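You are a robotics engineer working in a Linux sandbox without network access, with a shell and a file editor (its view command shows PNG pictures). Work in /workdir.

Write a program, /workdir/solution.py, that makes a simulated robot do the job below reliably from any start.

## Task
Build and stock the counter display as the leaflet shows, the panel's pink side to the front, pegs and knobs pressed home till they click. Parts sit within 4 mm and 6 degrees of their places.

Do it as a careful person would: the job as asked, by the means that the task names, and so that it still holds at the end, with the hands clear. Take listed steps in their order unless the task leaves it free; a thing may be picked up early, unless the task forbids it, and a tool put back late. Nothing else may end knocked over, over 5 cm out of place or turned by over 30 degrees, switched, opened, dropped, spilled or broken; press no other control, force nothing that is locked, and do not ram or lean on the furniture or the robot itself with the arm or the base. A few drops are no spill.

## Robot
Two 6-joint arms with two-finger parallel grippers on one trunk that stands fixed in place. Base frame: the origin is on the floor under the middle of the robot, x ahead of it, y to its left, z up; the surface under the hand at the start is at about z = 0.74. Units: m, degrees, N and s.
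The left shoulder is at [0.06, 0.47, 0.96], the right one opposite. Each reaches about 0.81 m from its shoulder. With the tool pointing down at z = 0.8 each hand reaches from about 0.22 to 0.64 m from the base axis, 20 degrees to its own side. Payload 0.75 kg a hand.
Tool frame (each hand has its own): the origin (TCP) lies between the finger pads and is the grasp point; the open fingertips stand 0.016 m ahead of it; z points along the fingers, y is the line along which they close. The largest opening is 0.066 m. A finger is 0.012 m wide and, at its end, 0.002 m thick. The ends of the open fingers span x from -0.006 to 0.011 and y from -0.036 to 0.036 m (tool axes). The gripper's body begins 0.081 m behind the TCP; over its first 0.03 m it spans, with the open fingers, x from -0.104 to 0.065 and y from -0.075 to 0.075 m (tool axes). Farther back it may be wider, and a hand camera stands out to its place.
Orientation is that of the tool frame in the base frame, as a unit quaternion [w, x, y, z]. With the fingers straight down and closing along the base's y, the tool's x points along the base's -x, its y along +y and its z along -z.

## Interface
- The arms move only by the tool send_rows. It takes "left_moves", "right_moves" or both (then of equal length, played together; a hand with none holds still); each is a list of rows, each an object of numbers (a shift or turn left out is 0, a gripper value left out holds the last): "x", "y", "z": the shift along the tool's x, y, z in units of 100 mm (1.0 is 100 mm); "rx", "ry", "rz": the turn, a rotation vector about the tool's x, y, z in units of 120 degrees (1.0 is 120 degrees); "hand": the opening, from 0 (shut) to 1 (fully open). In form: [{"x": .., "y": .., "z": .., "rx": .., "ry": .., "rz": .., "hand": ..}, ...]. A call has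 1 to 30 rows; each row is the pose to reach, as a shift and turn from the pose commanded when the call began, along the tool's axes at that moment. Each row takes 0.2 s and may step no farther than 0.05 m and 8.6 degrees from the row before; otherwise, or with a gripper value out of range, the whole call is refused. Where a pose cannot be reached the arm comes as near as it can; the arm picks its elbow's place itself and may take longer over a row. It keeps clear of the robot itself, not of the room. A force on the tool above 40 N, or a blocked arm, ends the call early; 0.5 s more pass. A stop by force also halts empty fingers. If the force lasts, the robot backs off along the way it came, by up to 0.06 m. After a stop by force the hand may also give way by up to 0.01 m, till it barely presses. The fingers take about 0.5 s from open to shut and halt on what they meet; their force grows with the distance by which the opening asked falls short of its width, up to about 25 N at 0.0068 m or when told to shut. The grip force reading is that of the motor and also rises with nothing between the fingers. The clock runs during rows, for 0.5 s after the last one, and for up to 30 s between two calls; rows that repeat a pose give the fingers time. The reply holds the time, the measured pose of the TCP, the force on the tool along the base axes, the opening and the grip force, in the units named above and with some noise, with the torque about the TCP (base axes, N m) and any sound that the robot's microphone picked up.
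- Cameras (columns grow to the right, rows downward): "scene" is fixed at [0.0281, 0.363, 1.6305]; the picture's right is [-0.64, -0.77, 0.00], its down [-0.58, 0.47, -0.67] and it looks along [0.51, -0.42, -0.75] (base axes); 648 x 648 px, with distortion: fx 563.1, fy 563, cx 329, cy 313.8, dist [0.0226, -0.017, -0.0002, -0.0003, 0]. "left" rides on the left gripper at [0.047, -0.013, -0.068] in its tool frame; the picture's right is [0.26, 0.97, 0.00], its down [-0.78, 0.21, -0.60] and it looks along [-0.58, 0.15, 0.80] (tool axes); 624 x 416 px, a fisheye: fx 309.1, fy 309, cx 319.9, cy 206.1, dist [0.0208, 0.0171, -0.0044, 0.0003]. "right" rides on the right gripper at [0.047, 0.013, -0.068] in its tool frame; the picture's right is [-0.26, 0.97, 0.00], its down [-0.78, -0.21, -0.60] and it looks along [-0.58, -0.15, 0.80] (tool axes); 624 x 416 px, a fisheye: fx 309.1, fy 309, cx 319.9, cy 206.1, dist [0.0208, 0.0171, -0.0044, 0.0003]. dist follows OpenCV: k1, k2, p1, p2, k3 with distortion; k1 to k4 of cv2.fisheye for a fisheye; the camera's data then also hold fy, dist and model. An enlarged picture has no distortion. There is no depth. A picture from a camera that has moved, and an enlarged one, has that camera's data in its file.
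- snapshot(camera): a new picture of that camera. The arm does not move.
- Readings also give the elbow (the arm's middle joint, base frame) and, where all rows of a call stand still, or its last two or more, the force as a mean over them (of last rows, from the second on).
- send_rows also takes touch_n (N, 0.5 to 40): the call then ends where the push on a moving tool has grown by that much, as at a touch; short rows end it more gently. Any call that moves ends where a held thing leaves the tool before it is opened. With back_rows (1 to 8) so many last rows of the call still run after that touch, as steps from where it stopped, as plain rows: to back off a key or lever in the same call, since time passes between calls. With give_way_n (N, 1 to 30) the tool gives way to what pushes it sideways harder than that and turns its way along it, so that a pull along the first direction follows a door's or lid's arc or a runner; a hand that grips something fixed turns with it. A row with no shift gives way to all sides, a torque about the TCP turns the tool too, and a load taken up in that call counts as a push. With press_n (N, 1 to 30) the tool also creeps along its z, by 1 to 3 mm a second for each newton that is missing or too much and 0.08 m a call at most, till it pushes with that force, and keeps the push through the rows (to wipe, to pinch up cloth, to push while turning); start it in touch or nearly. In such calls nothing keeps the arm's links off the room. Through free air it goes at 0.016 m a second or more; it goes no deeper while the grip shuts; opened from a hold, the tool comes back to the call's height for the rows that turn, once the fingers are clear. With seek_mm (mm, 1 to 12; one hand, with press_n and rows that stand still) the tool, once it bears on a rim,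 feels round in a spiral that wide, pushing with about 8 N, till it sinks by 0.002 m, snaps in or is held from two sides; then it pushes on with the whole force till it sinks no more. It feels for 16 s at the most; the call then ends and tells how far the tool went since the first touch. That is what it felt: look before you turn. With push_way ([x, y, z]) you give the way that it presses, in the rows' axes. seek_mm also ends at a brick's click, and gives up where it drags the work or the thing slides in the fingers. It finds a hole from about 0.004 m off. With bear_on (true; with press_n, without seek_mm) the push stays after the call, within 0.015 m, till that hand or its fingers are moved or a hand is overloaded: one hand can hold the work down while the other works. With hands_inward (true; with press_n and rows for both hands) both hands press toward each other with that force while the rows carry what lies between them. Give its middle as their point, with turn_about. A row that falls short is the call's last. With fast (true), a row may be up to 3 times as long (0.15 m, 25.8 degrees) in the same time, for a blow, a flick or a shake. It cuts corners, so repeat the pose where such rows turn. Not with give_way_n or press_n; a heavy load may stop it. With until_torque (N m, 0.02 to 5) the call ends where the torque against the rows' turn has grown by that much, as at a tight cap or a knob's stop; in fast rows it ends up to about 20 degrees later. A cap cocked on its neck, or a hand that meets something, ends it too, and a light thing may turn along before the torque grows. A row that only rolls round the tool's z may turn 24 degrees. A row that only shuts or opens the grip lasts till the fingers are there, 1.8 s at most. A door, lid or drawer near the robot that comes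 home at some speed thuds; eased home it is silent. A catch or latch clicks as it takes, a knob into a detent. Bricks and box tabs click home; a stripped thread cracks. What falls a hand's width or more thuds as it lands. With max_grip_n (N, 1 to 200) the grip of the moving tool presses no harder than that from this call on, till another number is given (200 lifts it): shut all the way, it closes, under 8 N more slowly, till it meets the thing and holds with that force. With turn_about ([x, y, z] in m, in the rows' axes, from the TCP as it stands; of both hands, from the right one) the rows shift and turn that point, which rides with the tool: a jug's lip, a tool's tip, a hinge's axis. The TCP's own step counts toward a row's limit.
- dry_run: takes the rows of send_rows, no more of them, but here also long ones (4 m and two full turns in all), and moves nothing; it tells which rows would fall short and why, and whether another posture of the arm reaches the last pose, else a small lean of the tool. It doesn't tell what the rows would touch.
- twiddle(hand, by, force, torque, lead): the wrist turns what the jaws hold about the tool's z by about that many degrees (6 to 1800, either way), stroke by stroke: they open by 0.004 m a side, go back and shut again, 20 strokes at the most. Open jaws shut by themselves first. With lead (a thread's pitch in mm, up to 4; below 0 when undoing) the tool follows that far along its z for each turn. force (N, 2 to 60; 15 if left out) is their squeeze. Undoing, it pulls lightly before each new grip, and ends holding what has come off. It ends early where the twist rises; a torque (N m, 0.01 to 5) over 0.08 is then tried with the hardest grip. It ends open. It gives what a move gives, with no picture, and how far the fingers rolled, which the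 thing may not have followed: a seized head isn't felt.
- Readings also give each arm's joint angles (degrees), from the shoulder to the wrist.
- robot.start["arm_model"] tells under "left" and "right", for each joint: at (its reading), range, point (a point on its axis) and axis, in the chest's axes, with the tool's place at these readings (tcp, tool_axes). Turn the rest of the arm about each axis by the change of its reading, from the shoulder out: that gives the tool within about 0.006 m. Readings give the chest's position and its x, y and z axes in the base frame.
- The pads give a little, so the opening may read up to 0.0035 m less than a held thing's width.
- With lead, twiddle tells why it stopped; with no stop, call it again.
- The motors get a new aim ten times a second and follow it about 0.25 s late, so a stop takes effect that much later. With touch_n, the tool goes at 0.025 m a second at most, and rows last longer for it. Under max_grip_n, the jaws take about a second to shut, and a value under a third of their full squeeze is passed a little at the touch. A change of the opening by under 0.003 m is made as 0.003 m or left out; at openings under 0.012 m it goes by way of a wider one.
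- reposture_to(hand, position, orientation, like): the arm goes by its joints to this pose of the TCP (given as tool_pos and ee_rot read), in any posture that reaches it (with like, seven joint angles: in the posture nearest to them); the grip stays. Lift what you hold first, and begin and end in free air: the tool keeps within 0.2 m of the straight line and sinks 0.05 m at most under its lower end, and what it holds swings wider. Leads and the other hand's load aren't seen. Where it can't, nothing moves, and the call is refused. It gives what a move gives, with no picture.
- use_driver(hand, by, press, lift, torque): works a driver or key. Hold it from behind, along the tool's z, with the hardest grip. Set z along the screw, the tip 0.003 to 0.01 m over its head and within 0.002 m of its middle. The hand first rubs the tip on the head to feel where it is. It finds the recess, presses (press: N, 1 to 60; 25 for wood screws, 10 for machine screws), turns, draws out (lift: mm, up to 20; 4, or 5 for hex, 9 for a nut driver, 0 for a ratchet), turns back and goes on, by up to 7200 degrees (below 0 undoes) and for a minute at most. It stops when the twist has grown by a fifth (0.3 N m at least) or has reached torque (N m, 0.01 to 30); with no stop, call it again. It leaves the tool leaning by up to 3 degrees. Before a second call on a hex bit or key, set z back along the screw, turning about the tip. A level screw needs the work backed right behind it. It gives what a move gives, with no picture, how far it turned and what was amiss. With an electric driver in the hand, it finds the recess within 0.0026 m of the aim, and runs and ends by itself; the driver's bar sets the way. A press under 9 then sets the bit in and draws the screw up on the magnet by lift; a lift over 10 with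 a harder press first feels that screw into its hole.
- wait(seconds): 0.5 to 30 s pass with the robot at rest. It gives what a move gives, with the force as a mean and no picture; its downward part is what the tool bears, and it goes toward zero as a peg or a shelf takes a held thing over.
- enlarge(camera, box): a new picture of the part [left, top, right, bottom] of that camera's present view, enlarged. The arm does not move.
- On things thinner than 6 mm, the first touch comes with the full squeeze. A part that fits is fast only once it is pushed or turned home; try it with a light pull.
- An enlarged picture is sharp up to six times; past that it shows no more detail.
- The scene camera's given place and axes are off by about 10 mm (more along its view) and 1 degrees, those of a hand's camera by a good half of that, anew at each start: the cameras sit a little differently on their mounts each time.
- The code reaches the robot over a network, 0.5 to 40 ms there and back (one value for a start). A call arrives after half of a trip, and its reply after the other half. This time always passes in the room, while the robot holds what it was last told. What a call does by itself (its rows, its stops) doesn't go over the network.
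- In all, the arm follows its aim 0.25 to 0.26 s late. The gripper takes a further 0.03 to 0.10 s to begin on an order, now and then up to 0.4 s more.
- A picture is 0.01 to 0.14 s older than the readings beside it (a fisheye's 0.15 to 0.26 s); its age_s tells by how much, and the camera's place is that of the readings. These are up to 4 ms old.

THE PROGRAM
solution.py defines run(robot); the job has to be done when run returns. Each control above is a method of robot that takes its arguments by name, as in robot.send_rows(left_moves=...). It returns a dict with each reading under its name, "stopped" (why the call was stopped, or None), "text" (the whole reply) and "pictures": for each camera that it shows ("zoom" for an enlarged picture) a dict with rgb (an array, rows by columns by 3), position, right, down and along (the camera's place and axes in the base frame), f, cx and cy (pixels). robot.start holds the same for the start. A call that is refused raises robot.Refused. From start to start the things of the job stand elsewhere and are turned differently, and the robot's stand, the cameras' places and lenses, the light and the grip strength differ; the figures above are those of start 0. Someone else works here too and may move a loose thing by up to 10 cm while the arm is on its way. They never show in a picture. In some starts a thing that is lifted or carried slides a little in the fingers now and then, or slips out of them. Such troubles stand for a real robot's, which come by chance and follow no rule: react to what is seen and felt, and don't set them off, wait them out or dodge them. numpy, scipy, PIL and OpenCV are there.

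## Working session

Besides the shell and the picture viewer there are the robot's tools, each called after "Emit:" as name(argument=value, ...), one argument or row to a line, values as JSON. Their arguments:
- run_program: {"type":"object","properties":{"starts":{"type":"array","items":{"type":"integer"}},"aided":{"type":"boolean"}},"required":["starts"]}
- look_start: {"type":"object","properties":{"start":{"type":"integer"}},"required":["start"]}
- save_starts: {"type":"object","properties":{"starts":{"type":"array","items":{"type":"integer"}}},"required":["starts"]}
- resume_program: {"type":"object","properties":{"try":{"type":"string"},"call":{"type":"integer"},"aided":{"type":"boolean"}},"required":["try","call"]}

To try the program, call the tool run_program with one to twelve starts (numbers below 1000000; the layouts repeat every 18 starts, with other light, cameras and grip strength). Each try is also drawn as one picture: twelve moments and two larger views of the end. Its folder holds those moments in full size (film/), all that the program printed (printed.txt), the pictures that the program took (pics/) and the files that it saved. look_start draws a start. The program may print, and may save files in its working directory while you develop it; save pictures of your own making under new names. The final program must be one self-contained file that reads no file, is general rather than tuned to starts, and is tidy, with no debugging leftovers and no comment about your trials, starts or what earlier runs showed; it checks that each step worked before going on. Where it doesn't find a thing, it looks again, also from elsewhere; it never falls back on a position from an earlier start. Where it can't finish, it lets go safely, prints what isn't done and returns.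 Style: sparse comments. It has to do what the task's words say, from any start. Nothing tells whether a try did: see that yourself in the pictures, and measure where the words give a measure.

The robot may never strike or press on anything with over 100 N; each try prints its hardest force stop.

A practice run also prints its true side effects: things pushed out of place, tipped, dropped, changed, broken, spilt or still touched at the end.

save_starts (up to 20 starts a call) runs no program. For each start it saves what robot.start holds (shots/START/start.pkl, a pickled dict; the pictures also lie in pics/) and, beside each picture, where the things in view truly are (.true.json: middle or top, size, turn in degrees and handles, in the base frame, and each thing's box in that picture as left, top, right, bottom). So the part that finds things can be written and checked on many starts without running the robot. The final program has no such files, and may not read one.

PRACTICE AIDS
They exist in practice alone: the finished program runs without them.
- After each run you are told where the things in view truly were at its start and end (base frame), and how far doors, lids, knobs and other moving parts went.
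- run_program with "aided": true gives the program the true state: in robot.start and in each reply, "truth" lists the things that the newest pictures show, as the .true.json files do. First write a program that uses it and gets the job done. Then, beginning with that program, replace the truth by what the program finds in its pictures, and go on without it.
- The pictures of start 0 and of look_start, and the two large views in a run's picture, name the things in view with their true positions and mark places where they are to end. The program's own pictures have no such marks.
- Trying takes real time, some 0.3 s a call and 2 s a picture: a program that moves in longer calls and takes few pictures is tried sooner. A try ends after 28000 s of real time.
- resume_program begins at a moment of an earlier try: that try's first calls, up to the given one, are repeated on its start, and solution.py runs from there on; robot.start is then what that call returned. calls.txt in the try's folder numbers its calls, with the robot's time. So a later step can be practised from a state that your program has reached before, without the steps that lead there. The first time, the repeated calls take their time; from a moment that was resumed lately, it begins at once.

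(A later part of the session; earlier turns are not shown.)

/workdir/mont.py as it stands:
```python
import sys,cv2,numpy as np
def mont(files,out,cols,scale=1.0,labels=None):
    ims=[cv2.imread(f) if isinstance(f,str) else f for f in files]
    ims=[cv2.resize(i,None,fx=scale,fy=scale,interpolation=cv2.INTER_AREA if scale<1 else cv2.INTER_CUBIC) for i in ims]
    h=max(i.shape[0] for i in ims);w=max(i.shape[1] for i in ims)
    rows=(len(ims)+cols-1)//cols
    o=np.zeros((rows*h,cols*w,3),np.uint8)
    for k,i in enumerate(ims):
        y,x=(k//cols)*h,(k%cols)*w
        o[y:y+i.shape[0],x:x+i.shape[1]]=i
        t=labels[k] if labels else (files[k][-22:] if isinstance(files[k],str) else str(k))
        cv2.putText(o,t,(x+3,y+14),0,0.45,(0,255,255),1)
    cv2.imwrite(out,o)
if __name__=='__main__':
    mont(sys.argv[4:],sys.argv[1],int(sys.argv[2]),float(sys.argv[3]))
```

```bash
cd /workdir && ./lg 073_start90 | sed -n '/STEP peg2/,$p' | grep -v "^#" | sed -n '14,34p' | cut -c1-150; ./lg 073_start90 | sed -n '/STEP peg2/,$p' | grep -v "^#" | grep -B22 -A4 -m1 "GRASP brace" | cut -c1-150
```

```text
   see 0378_082_r peg 0.89 139 [0.8 0.2 0.2][-0.1 0.8 0.7]
   see 0377_081_l peg 0.87 112 [-0.7 9.2 1.7][0.7 -0.7 -0.6]
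   see 0378_082_r peg 0.90 141 [0.6 0.3 0.2][0.1 0.4 0.1]
   see 0377_081_l peg 0.88 110 [-0.7 -8.1 1.7][0.7 -0.5 0.2]
   see 0378_082_r peg 0.89 148 [0.6 0.0 0.2][-0.1 0.2 -0.3]
  > regarded peg aside [0.0 -0.7 1.0] gaps [22.7] sd [0.51 0.73 0.42] tilt [0.4 -0.3 -0.2]
   see 0381_083_l panel 0.96 162 [0.2 0.2 0.5][-0.2 -0.0 -0.0]
   see 0381_083_l peg 0.94 166 [0.1 0.7 0.2][-0.1 0.1 0.0]
   see 0382_084_r panel 0.75 116 [-1.5 -1.9 0.3][0.4 0.1 0.1]
   see 0382_084_r peg 0.85 146 [-0.1 0.1 0.3][-0.0 -0.1 -0.1]
  > seen peg aside [0.0 -0.4 0.2] gaps [6.8] sd [0.19 0.43 0.26] tilt [0.1 -0.3 0.2]
  > eased peg aside [-0.0 -0.4 0.7] gaps [2.9] sd [0.23 0.45 0.29] tilt [-0.1 0.1 -0.1]
  > eased peg aside [-0.0 0.2 0.6] gaps [2.1] sd [0.24 0.46 0.29] tilt [-0.0 0.0 -0.1]
  > eased peg aside [0.0 -0.7 -1.1] gaps [3.9] sd [0.27 0.47 0.32] tilt [0.1 -0.1 0.2]
  > eased peg aside [0.0 -1.2 0.9] gaps [0.8] sd [0.30 0.49 0.34] tilt [-0.2 0.1 -0.1]
  > pecked peg aside [0.0 0.3 -1.1] gaps [-4.3] sd [0.34 0.51 0.37] tilt [-0.1 -0.0 -0.3]
   see 0388_085_l panel 0.99 138 [-0.0 3.7 0.1][-1.6 0.0 -0.1]
   see 0388_085_l peg 0.96 181 [0.0 -0.2 -0.1][-0.0 -0.0 -0.0]
  > seen peg aside [-0.0 0.4 -1.4] gaps [-1.0] sd [0.37 0.52 0.31] tilt [-1.5 0.8 -0.3]
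  > lead [0.0 -0.2 0.2]
   see 0391_086_l panel 0.95 169 [0.1 -3.4 0.0][1.5 -0.0 -0.0]
   see 0410_093_r panel 0.95 120 [-0.1 -1.1 -0.2][0.2 -0.0 -0.0]
   see 0410_093_r peg 0.85 152 [0.1 -0.0 1.1][-0.2 0.0 -0.0]
  > seen peg aside [0.0 -0.6 -0.3] gaps [9.7] sd [0.19 0.39 0.24] tilt [0.5 -0.9 0.2]
  > eased peg aside [0.0 0.2 -0.3] gaps [3.4] sd [0.24 0.41 0.28] tilt [-0.3 -0.3 -0.1]
  > eased peg aside [-0.0 1.0 0.2] gaps [2.1] sd [0.27 0.43 0.30] tilt [-0.1 -0.2 -0.2]
  > eased peg aside [-0.0 0.3 0.9] gaps [1.7] sd [0.29 0.44 0.32] tilt [-0.2 -0.0 0.1]
  > pecked peg aside [-0.0 1.2 0.2] gaps [-3.4] sd [0.33 0.46 0.35] tilt [-0.2 -0.0 0.1]
   see 0415_094_l panel 0.99 133 [0.1 2.3 0.0][-1.0 0.0 -0.1]
   see 0415_094_l peg 0.95 177 [0.2 0.1 0.2][-0.4 -0.0 0.0]
  > seen peg aside [-0.0 1.4 0.3] gaps [-1.6] sd [0.35 0.47 0.28] tilt [-1.4 0.5 0.1]
  > lead [0.0 0.1 0.6]
   see 0418_095_l panel 0.97 170 [-0.1 -1.9 -0.2][0.8 -0.0 0.0]
   see 0418_095_l peg 0.92 167 [0.0 -0.3 -0.2][0.1 0.1 -0.0]
   see 0419_096_r panel 0.92 119 [-0.0 -0.6 -0.1][0.1 -0.0 -0.0]
   see 0419_096_r peg 0.85 151 [0.1 0.2 0.5][-0.0 0.0 -0.0]
  > seen peg aside [0.0 -0.4 0.0] gaps [10.5] sd [0.19 0.39 0.24] tilt [0.9 -0.6 -0.1]
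  > eased peg aside [0.0 -0.3 -0.1] gaps [2.2] sd [0.24 0.41 0.28] tilt [0.1 -0.2 0.1]
  > eased peg aside [-0.0 0.0 0.8] gaps [1.1] sd [0.25 0.42 0.28] tilt [0.0 -0.1 0.1]
  > pecked peg aside [0.0 -0.3 -0.4] gaps [-4.6] sd [0.29 0.44 0.32] tilt [-0.2 -0.0 -0.3]
   see 0423_097_l panel 0.97 137 [0.0 3.6 0.0][-1.5 0.0 -0.1]
   see 0423_097_l peg 0.93 176 [0.1 0.1 0.1][-0.1 -0.1 -0.0]
  > seen peg aside [-0.0 -0.3 -0.2] gaps [-1.6] sd [0.34 0.45 0.28] tilt [-1.5 0.8 -0.3]
GRASP brace [-31.0 6.4 -31.0] [0.59 -0.41 -0.70] 0.15
   see 0427_098_l panel 0.86 269 [0.2 1.8 -0.6][-0.2 0.2 0.0]
   see 0429_099_l panel 0.82 260 [0.1 0.5 -0.1][-0.1 0.1 -0.0]
  > braced [0.2 -0.0 -0.6][0.0 -0.2 -0.1] [35 43 69 44 78 10]
  > press 2.0 2.0 [-0.1 1.9 -1.6] [0.0 0.1 0.2] [1 6 3] [18 -11 -4] [-3.2 -2.5 -1.0]
```

```bash
cd /workdir && python3 mont.py v/a.png 3 0.8 runs/073_start90/ov/0418_095_l.jpg runs/073_start90/ov/0419_096_r.jpg runs/073_start90/ov/0423_097_l.jpg
```

```text
(no output)
```

View /workdir/v/a.png

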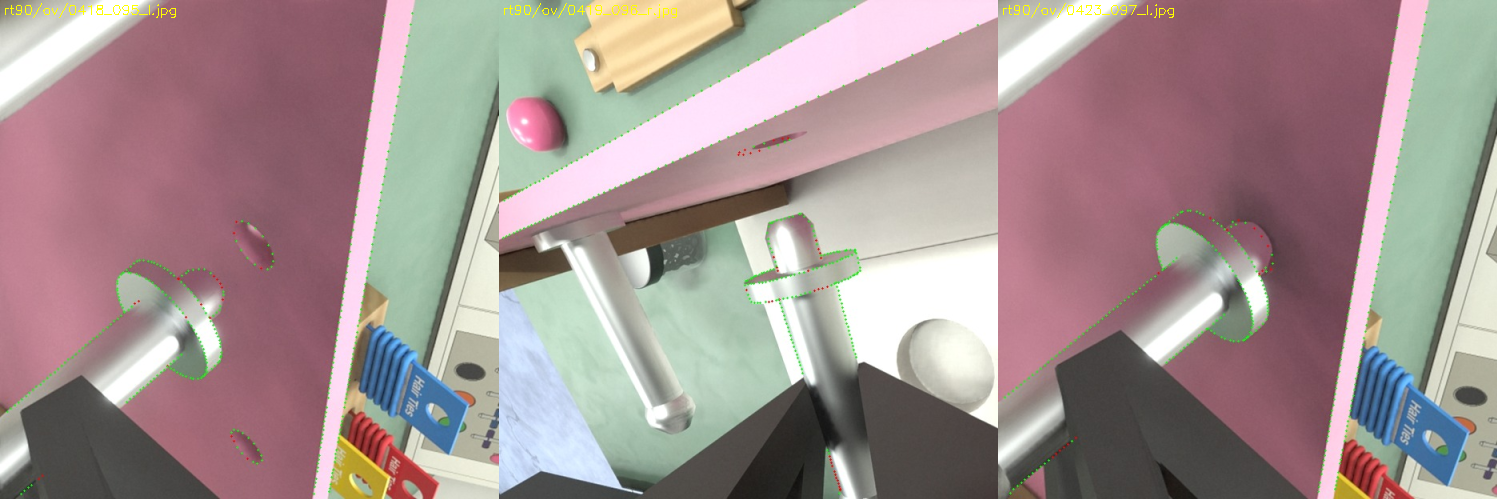

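```bash
cd /workdir && ./lg 073_start90 | sed -n '/STEP peg2/,$p' | grep "see .*_r panel\|does not\|regarded" | cut -c1-150; cd runs/073_start90/ov; F=$(cd /workdir; ./lg 073_start90 | sed -n '/STEP peg2/,$p' | grep "see .*_r panel" | awk '{print "runs/073_start90/ov/"$2".jpg"}' | sed -n '1p;6p;7p;9p;10p;11p;12p;13p'); cd /workdir; python3 mont.py v/a.png 4 0.6 $F
```

```text
  > regarded peg aside [0.0 -0.7 1.0] gaps [22.7] sd [0.51 0.73 0.42] tilt [0.4 -0.3 -0.2]
   see 0382_084_r panel 0.75 116 [-1.5 -1.9 0.3][0.4 0.1 0.1]
   see 0392_087_r panel 0.95 120 [-0.0 -0.8 -0.2][0.1 0.0 -0.1]
   see 0402_090_r panel 0.93 116 [-0.0 -0.8 -0.2][0.1 0.0 -0.1]
   see 0410_093_r panel 0.95 120 [-0.1 -1.1 -0.2][0.2 -0.0 -0.0]
   see 0419_096_r panel 0.92 119 [-0.0 -0.6 -0.1][0.1 -0.0 -0.0]
the peg does not click
  > regarded peg aside [0.0 0.6 2.0] gaps [27.9] sd [0.67 1.02 0.40] tilt [0.0 0.8 0.4]
   see 0474_103_r panel 0.62 78 [-2.9 -2.6 0.3][0.8 0.0 0.1]
   see 0484_106_r panel 0.93 126 [-0.3 -1.0 -0.1][0.1 0.0 -0.1]
   see 0494_109_r panel 0.72 97 [-0.1 -0.3 0.0][0.0 -0.0 -0.1]
   see 0504_112_r panel 0.64 86 [0.1 0.2 -0.0][0.1 -0.0 -0.0]
the peg does not click
  > regarded peg aside [-0.0 2.1 4.0] gaps [28.1] sd [0.47 1.20 0.43] tilt [0.8 -0.2 0.3]
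   see 0561_119_r panel 0.96 101 [-2.2 -1.8 0.1][0.2 0.0 0.2]
the peg does not click
  > regarded peg aside [-0.0 0.1 1.6] gaps [21.5] sd [0.58 0.86 0.43] tilt [0.5 1.1 -0.8]
   see 0646_128_r panel 0.58 110 [-2.3 -2.1 0.4][0.2 0.1 0.2]
the peg does not click
  > regarded peg aside [-0.0 -0.1 -1.5] gaps [28.2] sd [0.61 0.92 0.39] tilt [1.4 0.9 1.8]
   see 0704_135_r panel 0.90 117 [-2.6 -2.6 0.5][0.9 0.0 0.0]
the peg does not click
```

View /workdir/v/a.png

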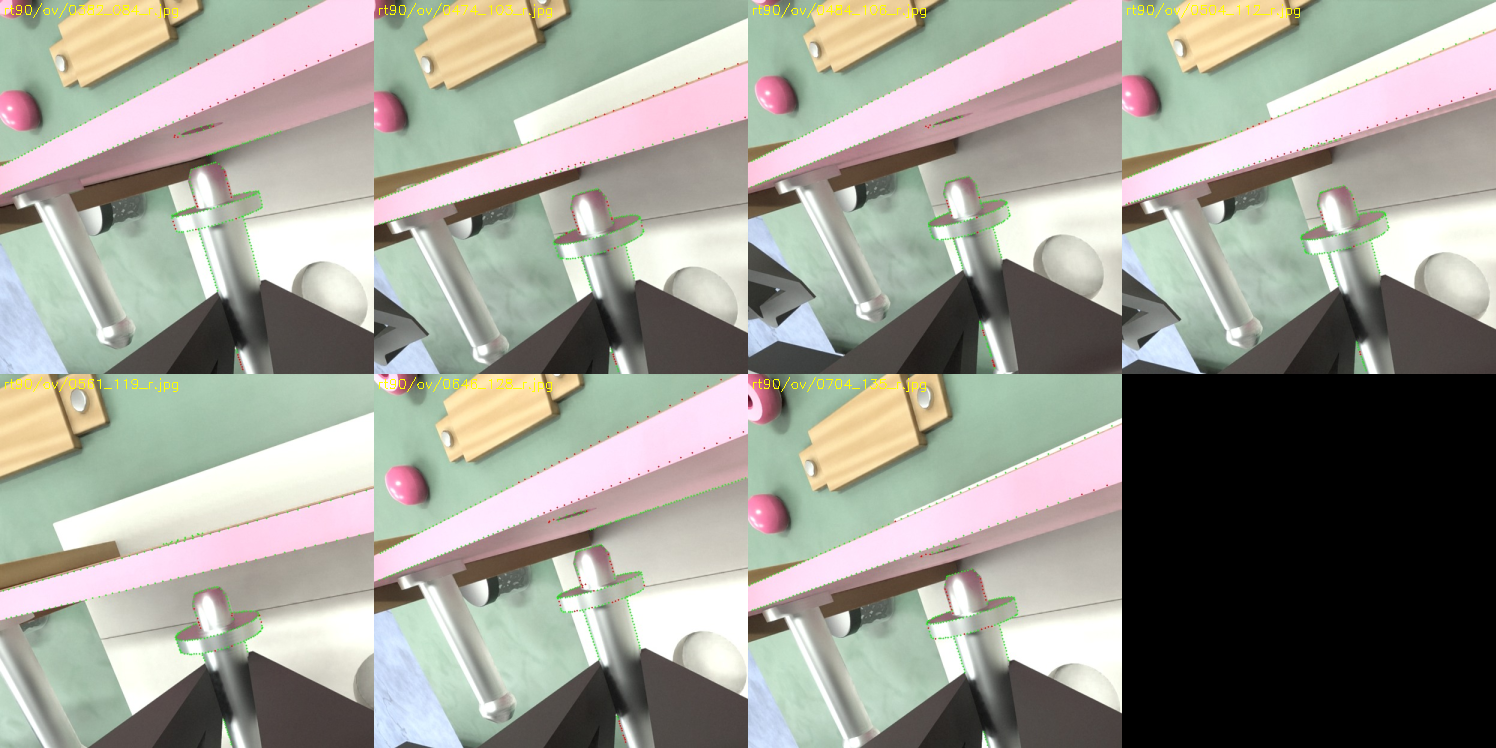

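```bash
cd /workdir && ./lg 073_start91 | sed -n '/STEP peg1/,$p' | grep -v "^#\|eased\|> lift\|see .* peg \|_l post\|_l base\|press [147]\|press 9\|^  File\|^    [a-z~^]" | cut -c1-130 | head -70
```

```text
STEP peg1 t=636.2 07:23:39
GRASP peg right [0.0 -3.0 -22.6] z [0.00 -0.97 0.26] x [0.00 0.26 0.97] -0.15
  > at peg [-0.5 0.4 0.2][-0.1 -0.2 0.0] [-23 27 115 17 25 147]
  > grope 0.0186 [0.     0.     0.0012]
   see 0320_068_l panel 0.74 89 [0.3 -1.8 -0.1][0.4 0.1 -0.0]
  > regarded peg aside [0.1 -3.6 7.4] gaps [17.4] sd [0.53 0.76 0.47] tilt [-1.2 -0.8 9.1]
   see 0324_070_l panel 0.83 171 [0.1 -0.0 -0.4][-0.0 0.1 0.1]
   see 0325_071_r panel 0.99 88 [-0.9 -1.0 -0.1][-0.1 0.0 0.1]
  > seen peg aside [-0.1 1.8 -0.2] gaps [7.8] sd [0.18 0.26 0.21] tilt [-0.1 0.3 -0.1]
  > pecked peg aside [0.0 -0.1 -1.2] gaps [-4.1] sd [0.34 0.38 0.36] tilt [0.2 -0.3 -0.2]
   see 0331_072_l panel 0.60 89 [-0.2 3.7 -0.2][-1.4 -0.0 0.1]
  > seen peg aside [-0.0 -0.0 -1.6] gaps [-1.0] sd [0.31 0.44 0.23] tilt [-1.0 0.2 -0.3]
  > lead [-0.0 0.3 0.6]
   see 0334_073_l panel 0.78 150 [0.0 -3.5 -0.2][1.5 0.0 -0.2]
   see 0335_074_r panel 0.99 123 [-0.2 -0.3 0.0][-0.3 0.0 0.1]
  > seen peg aside [-0.1 1.4 0.6] gaps [8.3] sd [0.18 0.25 0.20] tilt [1.3 -0.8 -0.4]
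  > pecked peg aside [0.0 -0.3 0.1] gaps [-3.8] sd [0.37 0.40 0.37] tilt [0.1 -0.1 -0.4]
   see 0341_075_l panel 0.67 99 [0.0 3.4 -0.1][-1.5 -0.1 -0.2]
  > seen peg aside [0.0 -0.3 -0.1] gaps [-0.7] sd [0.31 0.45 0.23] tilt [-1.0 0.8 -0.3]
GRASP brace [-93.0 5.8 -31.0] [0.64 -0.67 -0.37] -0.07
   see 0344_076_l panel 0.63 128 [0.4 0.4 0.1][-0.0 -0.1 -0.1]
   see 0346_077_l panel 0.79 118 [0.1 0.3 0.1][-0.0 0.0 -0.1]
  > braced [-0.3 -0.0 -0.4][0.1 -0.2 0.0] [24 50 71 65 94 -34]
  > press 2.0 2.0 [-0.3 1.4 -0.2] [-0.2 -0.1 0.1] [-8 -12 -0] [19 -6 -6] [1.1 7.5 20.4]
  > press 22.0 22.0 [0.4 1.7 -1.0] [-0.5 2.1 1.4] [-17 6 6] [23 -1 -2] [-5.4 -0.9 -3.6]
the peg does not click
   see 0386_078_l panel 0.65 59 [0.3 -0.5 0.4][0.2 0.1 -0.3]
  > regarded peg aside [-0.1 2.1 1.4] gaps [24.6] sd [0.64 1.19 0.46] tilt [-0.1 -0.3 2.8]
   see 0390_080_l panel 0.77 166 [-0.1 0.7 -0.5][-0.3 0.1 0.3]
   see 0391_081_r panel 0.98 120 [-1.9 -1.3 0.2][0.2 0.1 0.1]
  > seen peg aside [0.0 -0.2 0.4] gaps [6.6] sd [0.18 0.35 0.20] tilt [0.3 -0.1 0.3]
  > pecked peg aside [-0.0 0.8 -0.1] gaps [-3.1] sd [0.31 0.43 0.32] tilt [0.1 -0.1 -0.3]
   see 0394_082_l panel 0.56 80 [0.0 2.6 -0.1][-1.1 0.0 0.1]
  > seen peg aside [-0.0 0.9 -0.3] gaps [-1.0] sd [0.32 0.48 0.22] tilt [-0.4 0.6 -0.4]
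GRASP brace [-93.0 5.8 -31.0] [0.64 -0.67 -0.37] -0.13
   see 0397_083_l panel 0.83 122 [0.7 1.0 -0.1][-0.0 -0.1 -0.2]
   see 0399_084_l panel 0.82 105 [0.1 0.4 0.2][-0.0 -0.0 -0.2]
  > braced [0.0 0.1 -0.7][-0.0 -0.1 0.1] [24 50 71 65 93 -34]
  > press 2.0 2.0 [-0.3 2.7 0.0] [-0.2 -0.1 0.1] [-8 -9 -0] [22 -8 -7] [2.7 5.2 17.7]
  > press 22.0 22.0 [0.5 3.6 -0.5] [0.2 3.1 1.2] [-29 -18 -0] [19 1 -1] [0.3 12.3 25.9]
the peg does not click
   see 0439_085_l panel 0.93 103 [-0.2 0.5 0.1][-0.2 -0.0 0.1]
  > regarded peg aside [-0.0 1.1 0.6] gaps [23.4] sd [0.76 1.04 0.48] tilt [-0.0 0.1 6.5]
   see 0443_087_l panel 0.78 113 [-0.5 0.5 0.1][-0.3 -0.0 0.0]
   see 0444_088_r panel 0.99 108 [-2.6 -1.7 0.4][0.4 0.1 0.4]
  > seen peg aside [0.0 -0.2 -0.8] gaps [4.9] sd [0.19 0.28 0.21] tilt [0.9 -0.3 -0.3]
  > pecked peg aside [0.0 -0.2 0.2] gaps [-3.9] sd [0.36 0.41 0.37] tilt [0.1 0.1 -0.2]
   see 0450_089_l panel 0.94 92 [-0.0 2.9 0.0][-1.2 0.0 -0.2]
  > seen peg aside [0.0 -0.0 0.2] gaps [-0.9] sd [0.38 0.42 0.25] tilt [-0.4 1.0 -0.4]
GRASP brace [-93.0 5.8 -31.0] [0.57 -0.67 -0.48] -0.11
   see 0454_090_l panel 0.83 153 [0.1 1.1 -0.7][-0.2 0.0 0.2]
   see 0456_091_l panel 0.84 147 [-0.0 0.3 0.2][0.0 -0.0 -0.0]
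  > braced [-0.2 -1.0 -1.1][-0.2 -0.1 -0.2] [26 49 68 58 94 -24]
  > press 2.0 2.0 [-0.3 1.6 -0.2] [-0.1 0.0 0.1] [-6 -8 1] [21 -8 -5] [-0.4 5.6 14.7]
  > press 22.0 22.0 [1.2 1.7 -0.2] [-0.6 3.9 1.7] [-24 -11 2] [21 -0 -3] [-3.4 10.2 17.9]
the peg does not click
no way to set the peg down
   see 0496_092_l panel 0.88 81 [-0.2 0.4 -0.1][-0.1 0.0 -0.3]
  > regarded peg aside [-0.1 3.5 3.1] gaps [25.1] sd [0.69 1.06 0.47] tilt [1.2 0.3 2.4]
   see 0500_094_l panel 0.73 125 [-0.2 0.7 0.3][-0.3 -0.0 0.1]
   see 0501_095_r panel 0.95 105 [-3.3 -1.9 0.3][0.4 0.1 0.3]
  > seen peg aside [0.1 -1.3 -0.7] gaps [6.3] sd [0.19 0.26 0.21] tilt [0.2 -1.0 0.4]
  > pecked peg aside [-0.0 0.1 -1.1] gaps [-3.8] sd [0.38 0.43 0.39] tilt [-0.0 -0.3 -0.1]
   see 0506_096_l panel 0.71 78 [0.2 4.3 0.2][-1.8 0.2 0.3]
  > seen peg aside [0.0 -0.2 -0.2] gaps [-0.4] sd [0.47 0.47 0.27] tilt [-3.4 1.2 -0.6]
GRASP brace [-93.0 5.8 -31.0] [0.57 -0.67 -0.48] -0.06
   see 0509_097_l panel 0.84 157 [0.1 -0.4 -0.3][-0.0 -0.1 -0.5]
   see 0511_098_l panel 0.85 146 [0.1 0.1 0.2][0.0 -0.0 -0.1]
  > braced [-0.7 -1.0 -0.6][-0.0 -0.3 -0.1] [26 49 68 59 94 -23]
  > press 2.0 2.0 [0.6 0.0 -0.6] [-0.1 0.0 0.1] [-15 -28 -2] [21 -8 -6] [2.9 15.9 36.5]
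```

```bash
cd /workdir && ./l 073_start77 150 | sed -n '/STEP header/,$p' | grep -v "eased\|> lift\|> pull\|> lead\|> press" | sed 's/ sd \[[^]]*\]//' | awk '/STEP leftknob/{k=1} /STEP rightknob/{k=0} !k' | head -90
```

```text
STEP header t=1361.1 07:37:19
GRASP header left [-10.8 3.0 -10.4] z [0.51 0.26 -0.82] x [0.85 0.01 0.53] -5.6
#773 {'right': 24} [0.2605, -0.4535, 1.0647] F[0.8, -1.5, -2.5] w0.012 g0.1 
#774 {'left': 30} [0.6799, 0.2455, 0.8326] F[-26.3, 4.8, 2.1] w0.05 g0.0 
#775 {'left': 3} [0.6804, 0.2462, 0.8323] F[-10.0, 2.0, -1.6] w0.05 g0.0 
#777 {'left': 6} [0.6879, 0.2347, 0.8142] F[-29.8, 7.9, 2.3] w0.05 g0.1 
#779 {'left': 7} [0.696, 0.2247, 0.7964] F[-30.8, 7.8, 3.3] w0.05 g0.0 
#780 {'left': 2} [0.6925, 0.2211, 0.7947] F[31.6, -8.0, -7.2] w0.05 g0.0 
#781 {'left': 2} [0.6936, 0.2232, 0.7961] F[-23.9, 5.9, 3.4] w0.05 g0.1 
#782 {'left': 2} [0.6979, 0.2221, 0.8001] F[-31.0, 5.9, 3.8] w0.05 g0.1 
#783 {'left': 2} [0.6944, 0.2228, 0.7928] F[34.0, -6.6, -7.0] w0.05 g0.2 
#784 {'left': 2} [0.6947, 0.2227, 0.7959] F[0.7, -0.7, -7.9] w0.05 g0.0 
  > at header [-0.8 0.4 0.2][-0.3 -0.1 -0.2] [14 70 30 30 59 98]
#785 {'left': 1} [0.6939, 0.2225, 0.7982] F[11.9, -2.6, 2.3] w0.007 g33.3 
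#786 {'left': 1} [0.6918, 0.2224, 0.7986] F[0.0, -1.2, -8.3] w0.0063 g32.9 
#787 {'left': 1} [0.6917, 0.2222, 0.8003] F[-10.8, 2.5, -7.4] w0.006 g32.8 
#788 {'left': 1} [0.6921, 0.2217, 0.8019] F[-15.5, 2.8, -7.5] w0.0063 g33.2 
#789 {'left': 1} [0.6922, 0.2216, 0.8022] F[3.2, -2.1, -10.8] w0.0063 g32.8 
#790 {'left': 1} [0.6923, 0.2216, 0.8024] F[25.5, -8.1, -9.8] w0.0063 g33.0 
#791 {'left': 1} [0.6905, 0.2216, 0.8016] F[-23.1, 5.8, 2.0] w0.0057 g33.0  stopped in row 1 (left hand): the force on the tool passed its limit at 40
#792 {'left': 1} [0.6905, 0.2208, 0.7985] F[-14.2, 5.1, 2.7] w0.0057 g32.9  stopped in row 1 (left hand): the force on the tool passed its limit at 40
#793 {'left': 1} [0.6937, 0.219, 0.8048] F[-17.4, 5.7, -8.9] w0.007 g32.8 
#794 {'left': 1} [0.6928, 0.2185, 0.8124] F[-12.3, 1.2, -8.7] w0.0065 g32.8 
#795 {'left': 1} [0.6914, 0.2204, 0.8153] F[-9.7, -1.0, -7.4] w0.006 g32.8 
#796 {'left': 1} [0.6915, 0.2216, 0.8162] F[-6.8, -1.2, -8.0] w0.006 g32.8 
#797 {'left': 1} [0.6916, 0.2219, 0.8166] F[27.8, -8.2, -9.3] w0.006 g32.9 
#798 {'left': 1} [0.6914, 0.2235, 0.8196] F[38.1, -9.8, -9.4] w0.006 g33.0 
#799 {'left': 1} [0.7004, 0.2296, 0.8422] F[34.8, -7.7, -3.8] w0.004 g33.1 
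#800 {'left': 1} [0.6978, 0.2323, 0.8463] F[28.6, -6.1, -6.0] w0.004 g32.7 
  > taken header aside [304.7 201.0 -2.6 345.4 204.9 -2.9] gaps [-164.1 -160.1] tilt [12.7 0.1 8.7]
#801 {'left': 19} [0.6733, 0.2387, 0.887] F[22.7, -4.2, 0.0] w0.004 g33.5 
#802 reposture_to {'hand': 'left'} [0.6726, 0.2387, 0.8867] F[-16.6, 3.8, -4.2] w0.004 g33.3 
#803 {'left': 19} [0.3844, 0.033, 1.0372] F[-3.6, 3.4, -5.0] w0.004 g32.7 
#804 reposture_to {'hand': 'right'} [0.26, -0.4531, 1.0662] F[0.2, 0.5, -0.1] w0.012 g0.0 
#805 {'right': 27} [0.2871, -0.0358, 1.0218] F[-0.1, -1.2, -3.6] w0.012 g0.1 
#806 {'right': 1} [0.2872, -0.0352, 1.0226] F[0.35, 0.62, -2.04] w0.066 g0.2 
  > regarded header aside [-3.0 1.1 0.0 0.5 1.3 -0.0] gaps [25.9 17.0] tilt [-2.6 1.9 0.8]
#809 {'left': 5} [0.3866, 0.0322, 1.0282] F[15.9, -15.1, 3.3] w0.004 g33.1 
#810 {'left': 4} [0.3853, 0.033, 1.0211] F[14.2, -14.5, 3.4] w0.004 g33.2 
  > tracked [0.45 71.72] [0.92 150.00]
  > regarded header aside [2.4 -0.5 -0.0 2.6 -0.5 -0.0] gaps [6.0 5.1] tilt [-0.2 0.2 0.0]
  > seen header aside [2.4 -0.5 -0.0 2.6 -0.5 -0.0] gaps [6.0 5.1] tilt [-0.2 0.2 0.0]
#815 {'left': 3} [0.3839, 0.0328, 1.0186] F[15.0, -14.5, 2.8] w0.004 g33.0 
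#816 {'left': 3} [0.3824, 0.032, 1.0188] F[15.0, -14.0, 1.6] w0.004 g32.8 
#817 {'left': 3} [0.384, 0.0333, 1.0172] F[-13.2, 11.6, -5.0] w0.004 g32.8 
#818 {'left': 3} [0.3837, 0.0329, 1.0173] F[-4.2, 5.5, -0.8] w0.004 g33.3 
#819 {'left': 8} [0.3848, 0.0302, 1.0167] F[10.6, -8.6, 16.7] w0.004 g32.9 
  > pecked header aside [1.4 -3.9 0.0 2.8 -3.8 0.0] gaps [-2.3 4.0] tilt [0.5 -1.3 0.3]
  > tracked [0.26 15.13] [0.67 39.28]
  > regarded header aside [2.1 -4.2 0.0 3.0 -4.1 0.0] gaps [0.9 1.2] tilt [0.5 -0.0 0.2]
  > seen header aside [2.1 -4.2 0.0 3.0 -4.1 0.0] gaps [0.9 1.2] tilt [0.5 -0.0 0.2]
#824 {'left': 5} [0.3857, 0.0308, 1.0282] F[0.7, -0.5, -9.0] w0.004 g33.0 
#825 {'left': 4} [0.3839, 0.0328, 1.0242] F[11.9, -13.1, 0.3] w0.004 g33.0 
  > tracked [0.24 12.00] [0.87 44.28]
  > regarded header aside [2.0 -1.9 0.0 2.7 -1.9 -0.0] gaps [8.3 9.1] tilt [0.3 -0.2 0.1]
  > seen header aside [2.0 -1.9 0.0 2.7 -1.9 -0.0] gaps [8.3 9.1] tilt [0.3 -0.2 0.1]
#830 {'left': 4} [0.3813, 0.0354, 1.0201] F[14.1, -15.3, 2.0] w0.004 g32.9 
#831 {'left': 3} [0.381, 0.0359, 1.0181] F[-0.4, 0.4, 4.4] w0.004 g33.2 
#832 {'left': 3} [0.3812, 0.0351, 1.0205] F[-12.6, 11.9, -5.0] w0.004 g32.5 
#833 {'left': 3} [0.3818, 0.0359, 1.0169] F[-1.9, 1.8, 2.5] w0.004 g32.7 
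#834 {'left': 7} [0.3842, 0.0328, 1.0165] F[6.8, -3.3, 14.0] w0.004 g32.9 
  > pecked header aside [2.3 -1.7 -0.0 2.4 -1.7 -0.0] gaps [-2.0 3.3] tilt [0.8 -1.1 0.0]
  > tracked [0.38 20.53] [0.80 41.41]
  > regarded header aside [2.4 -2.0 -0.0 2.2 -2.0 -0.0] gaps [0.9 1.1] tilt [0.8 -0.0 -0.0]
  > seen header aside [2.4 -2.0 -0.0 2.2 -2.0 -0.0] gaps [0.9 1.1] tilt [0.8 -0.0 -0.0]
#839 {'left': 5} [0.3854, 0.0308, 1.0298] F[-1.2, 0.5, -8.4] w0.004 g33.1 
#840 {'left': 5} [0.3829, 0.0333, 1.0221] F[12.6, -14.4, 3.3] w0.004 g32.4 
  > tracked [0.56 83.97] [0.89 141.30]
  > regarded header aside [2.9 -1.7 -0.0 1.4 -1.7 0.0] gaps [7.0 8.0] tilt [2.1 -0.2 -0.3]
  > seen header aside [2.9 -1.7 -0.0 1.4 -1.7 0.0] gaps [7.0 8.0] tilt [2.1 -0.2 -0.3]
#845 {'left': 4} [0.382, 0.0359, 1.0165] F[-8.7, 6.2, -0.9] w0.004 g32.6 
#846 {'left': 3} [0.3819, 0.0344, 1.0179] F[4.6, -2.8, -5.2] w0.004 g33.3 
#847 {'left': 8} [0.382, 0.0324, 1.0105] F[2.8, -1.5, 6.5] w0.004 g32.7 
  > pecked header aside [-1.5 -1.7 0.0 -1.2 -1.7 0.0] gaps [-6.0 -4.3] tilt [0.1 -0.4 0.1]
  > tracked [0.53 25.99] [0.77 37.94]
  > regarded header aside [-1.0 -3.7 0.0 0.6 -3.4 0.0] gaps [-11.3 0.5] tilt [-0.1 -2.5 0.4]
  > seen header aside [-1.0 -3.7 0.0 0.6 -3.4 0.0] gaps [-11.3 0.5] tilt [-0.1 -2.5 0.4]
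#852 {'left': 7} [0.3832, 0.0323, 1.0334] F[0.3, 0.2, -9.5] w0.004 g32.8 
#853 {'left': 6} [0.3822, 0.0328, 1.0219] F[-10.3, 11.5, -3.4] w0.004 g32.6 
  > tracked [0.41 21.00] [0.95 47.26]
  > regarded header aside [0.1 -2.9 0.0 -1.9 -2.9 0.0] gaps [4.7 8.0] tilt [-1.1 -0.7 -0.4]
  > seen header aside [0.1 -2.9 0.0 -1.9 -2.9 0.0] gaps [4.7 8.0] tilt [-1.1 -0.7 -0.4]
#858 {'left': 4} [0.3828, 0.0343, 1.02] F[9.8, -9.5, -3.3] w0.004 g32.5 
#859 {'left': 10} [0.3839, 0.0318, 1.0165] F[9.3, -6.7, 16.1] w0.004 g33.0 
  > pecked header aside [1.3 -2.6 0.0 1.7 -2.5 0.0] gaps [-1.7 2.7] tilt [0.5 -0.9 0.1]
  > tracked [0.23 12.39] [0.80 42.15]
  > regarded header aside [1.8 -2.7 -0.0 1.0 -2.7 0.0] gaps [1.0 1.0] tilt [0.5 -0.0 -0.2]
  > seen header aside [1.8 -2.7 -0.0 1.0 -2.7 0.0] gaps [1.0 1.0] tilt [0.5 -0.0 -0.2]
#864 {'left': 5} [0.3844, 0.0311, 1.0297] F[-1.8, -0.3, -7.9] w0.004 g33.3 
#865 {'left': 5} [0.3838, 0.0324, 1.0245] F[13.4, -13.5, 3.5] w0.004 g32.9 
```

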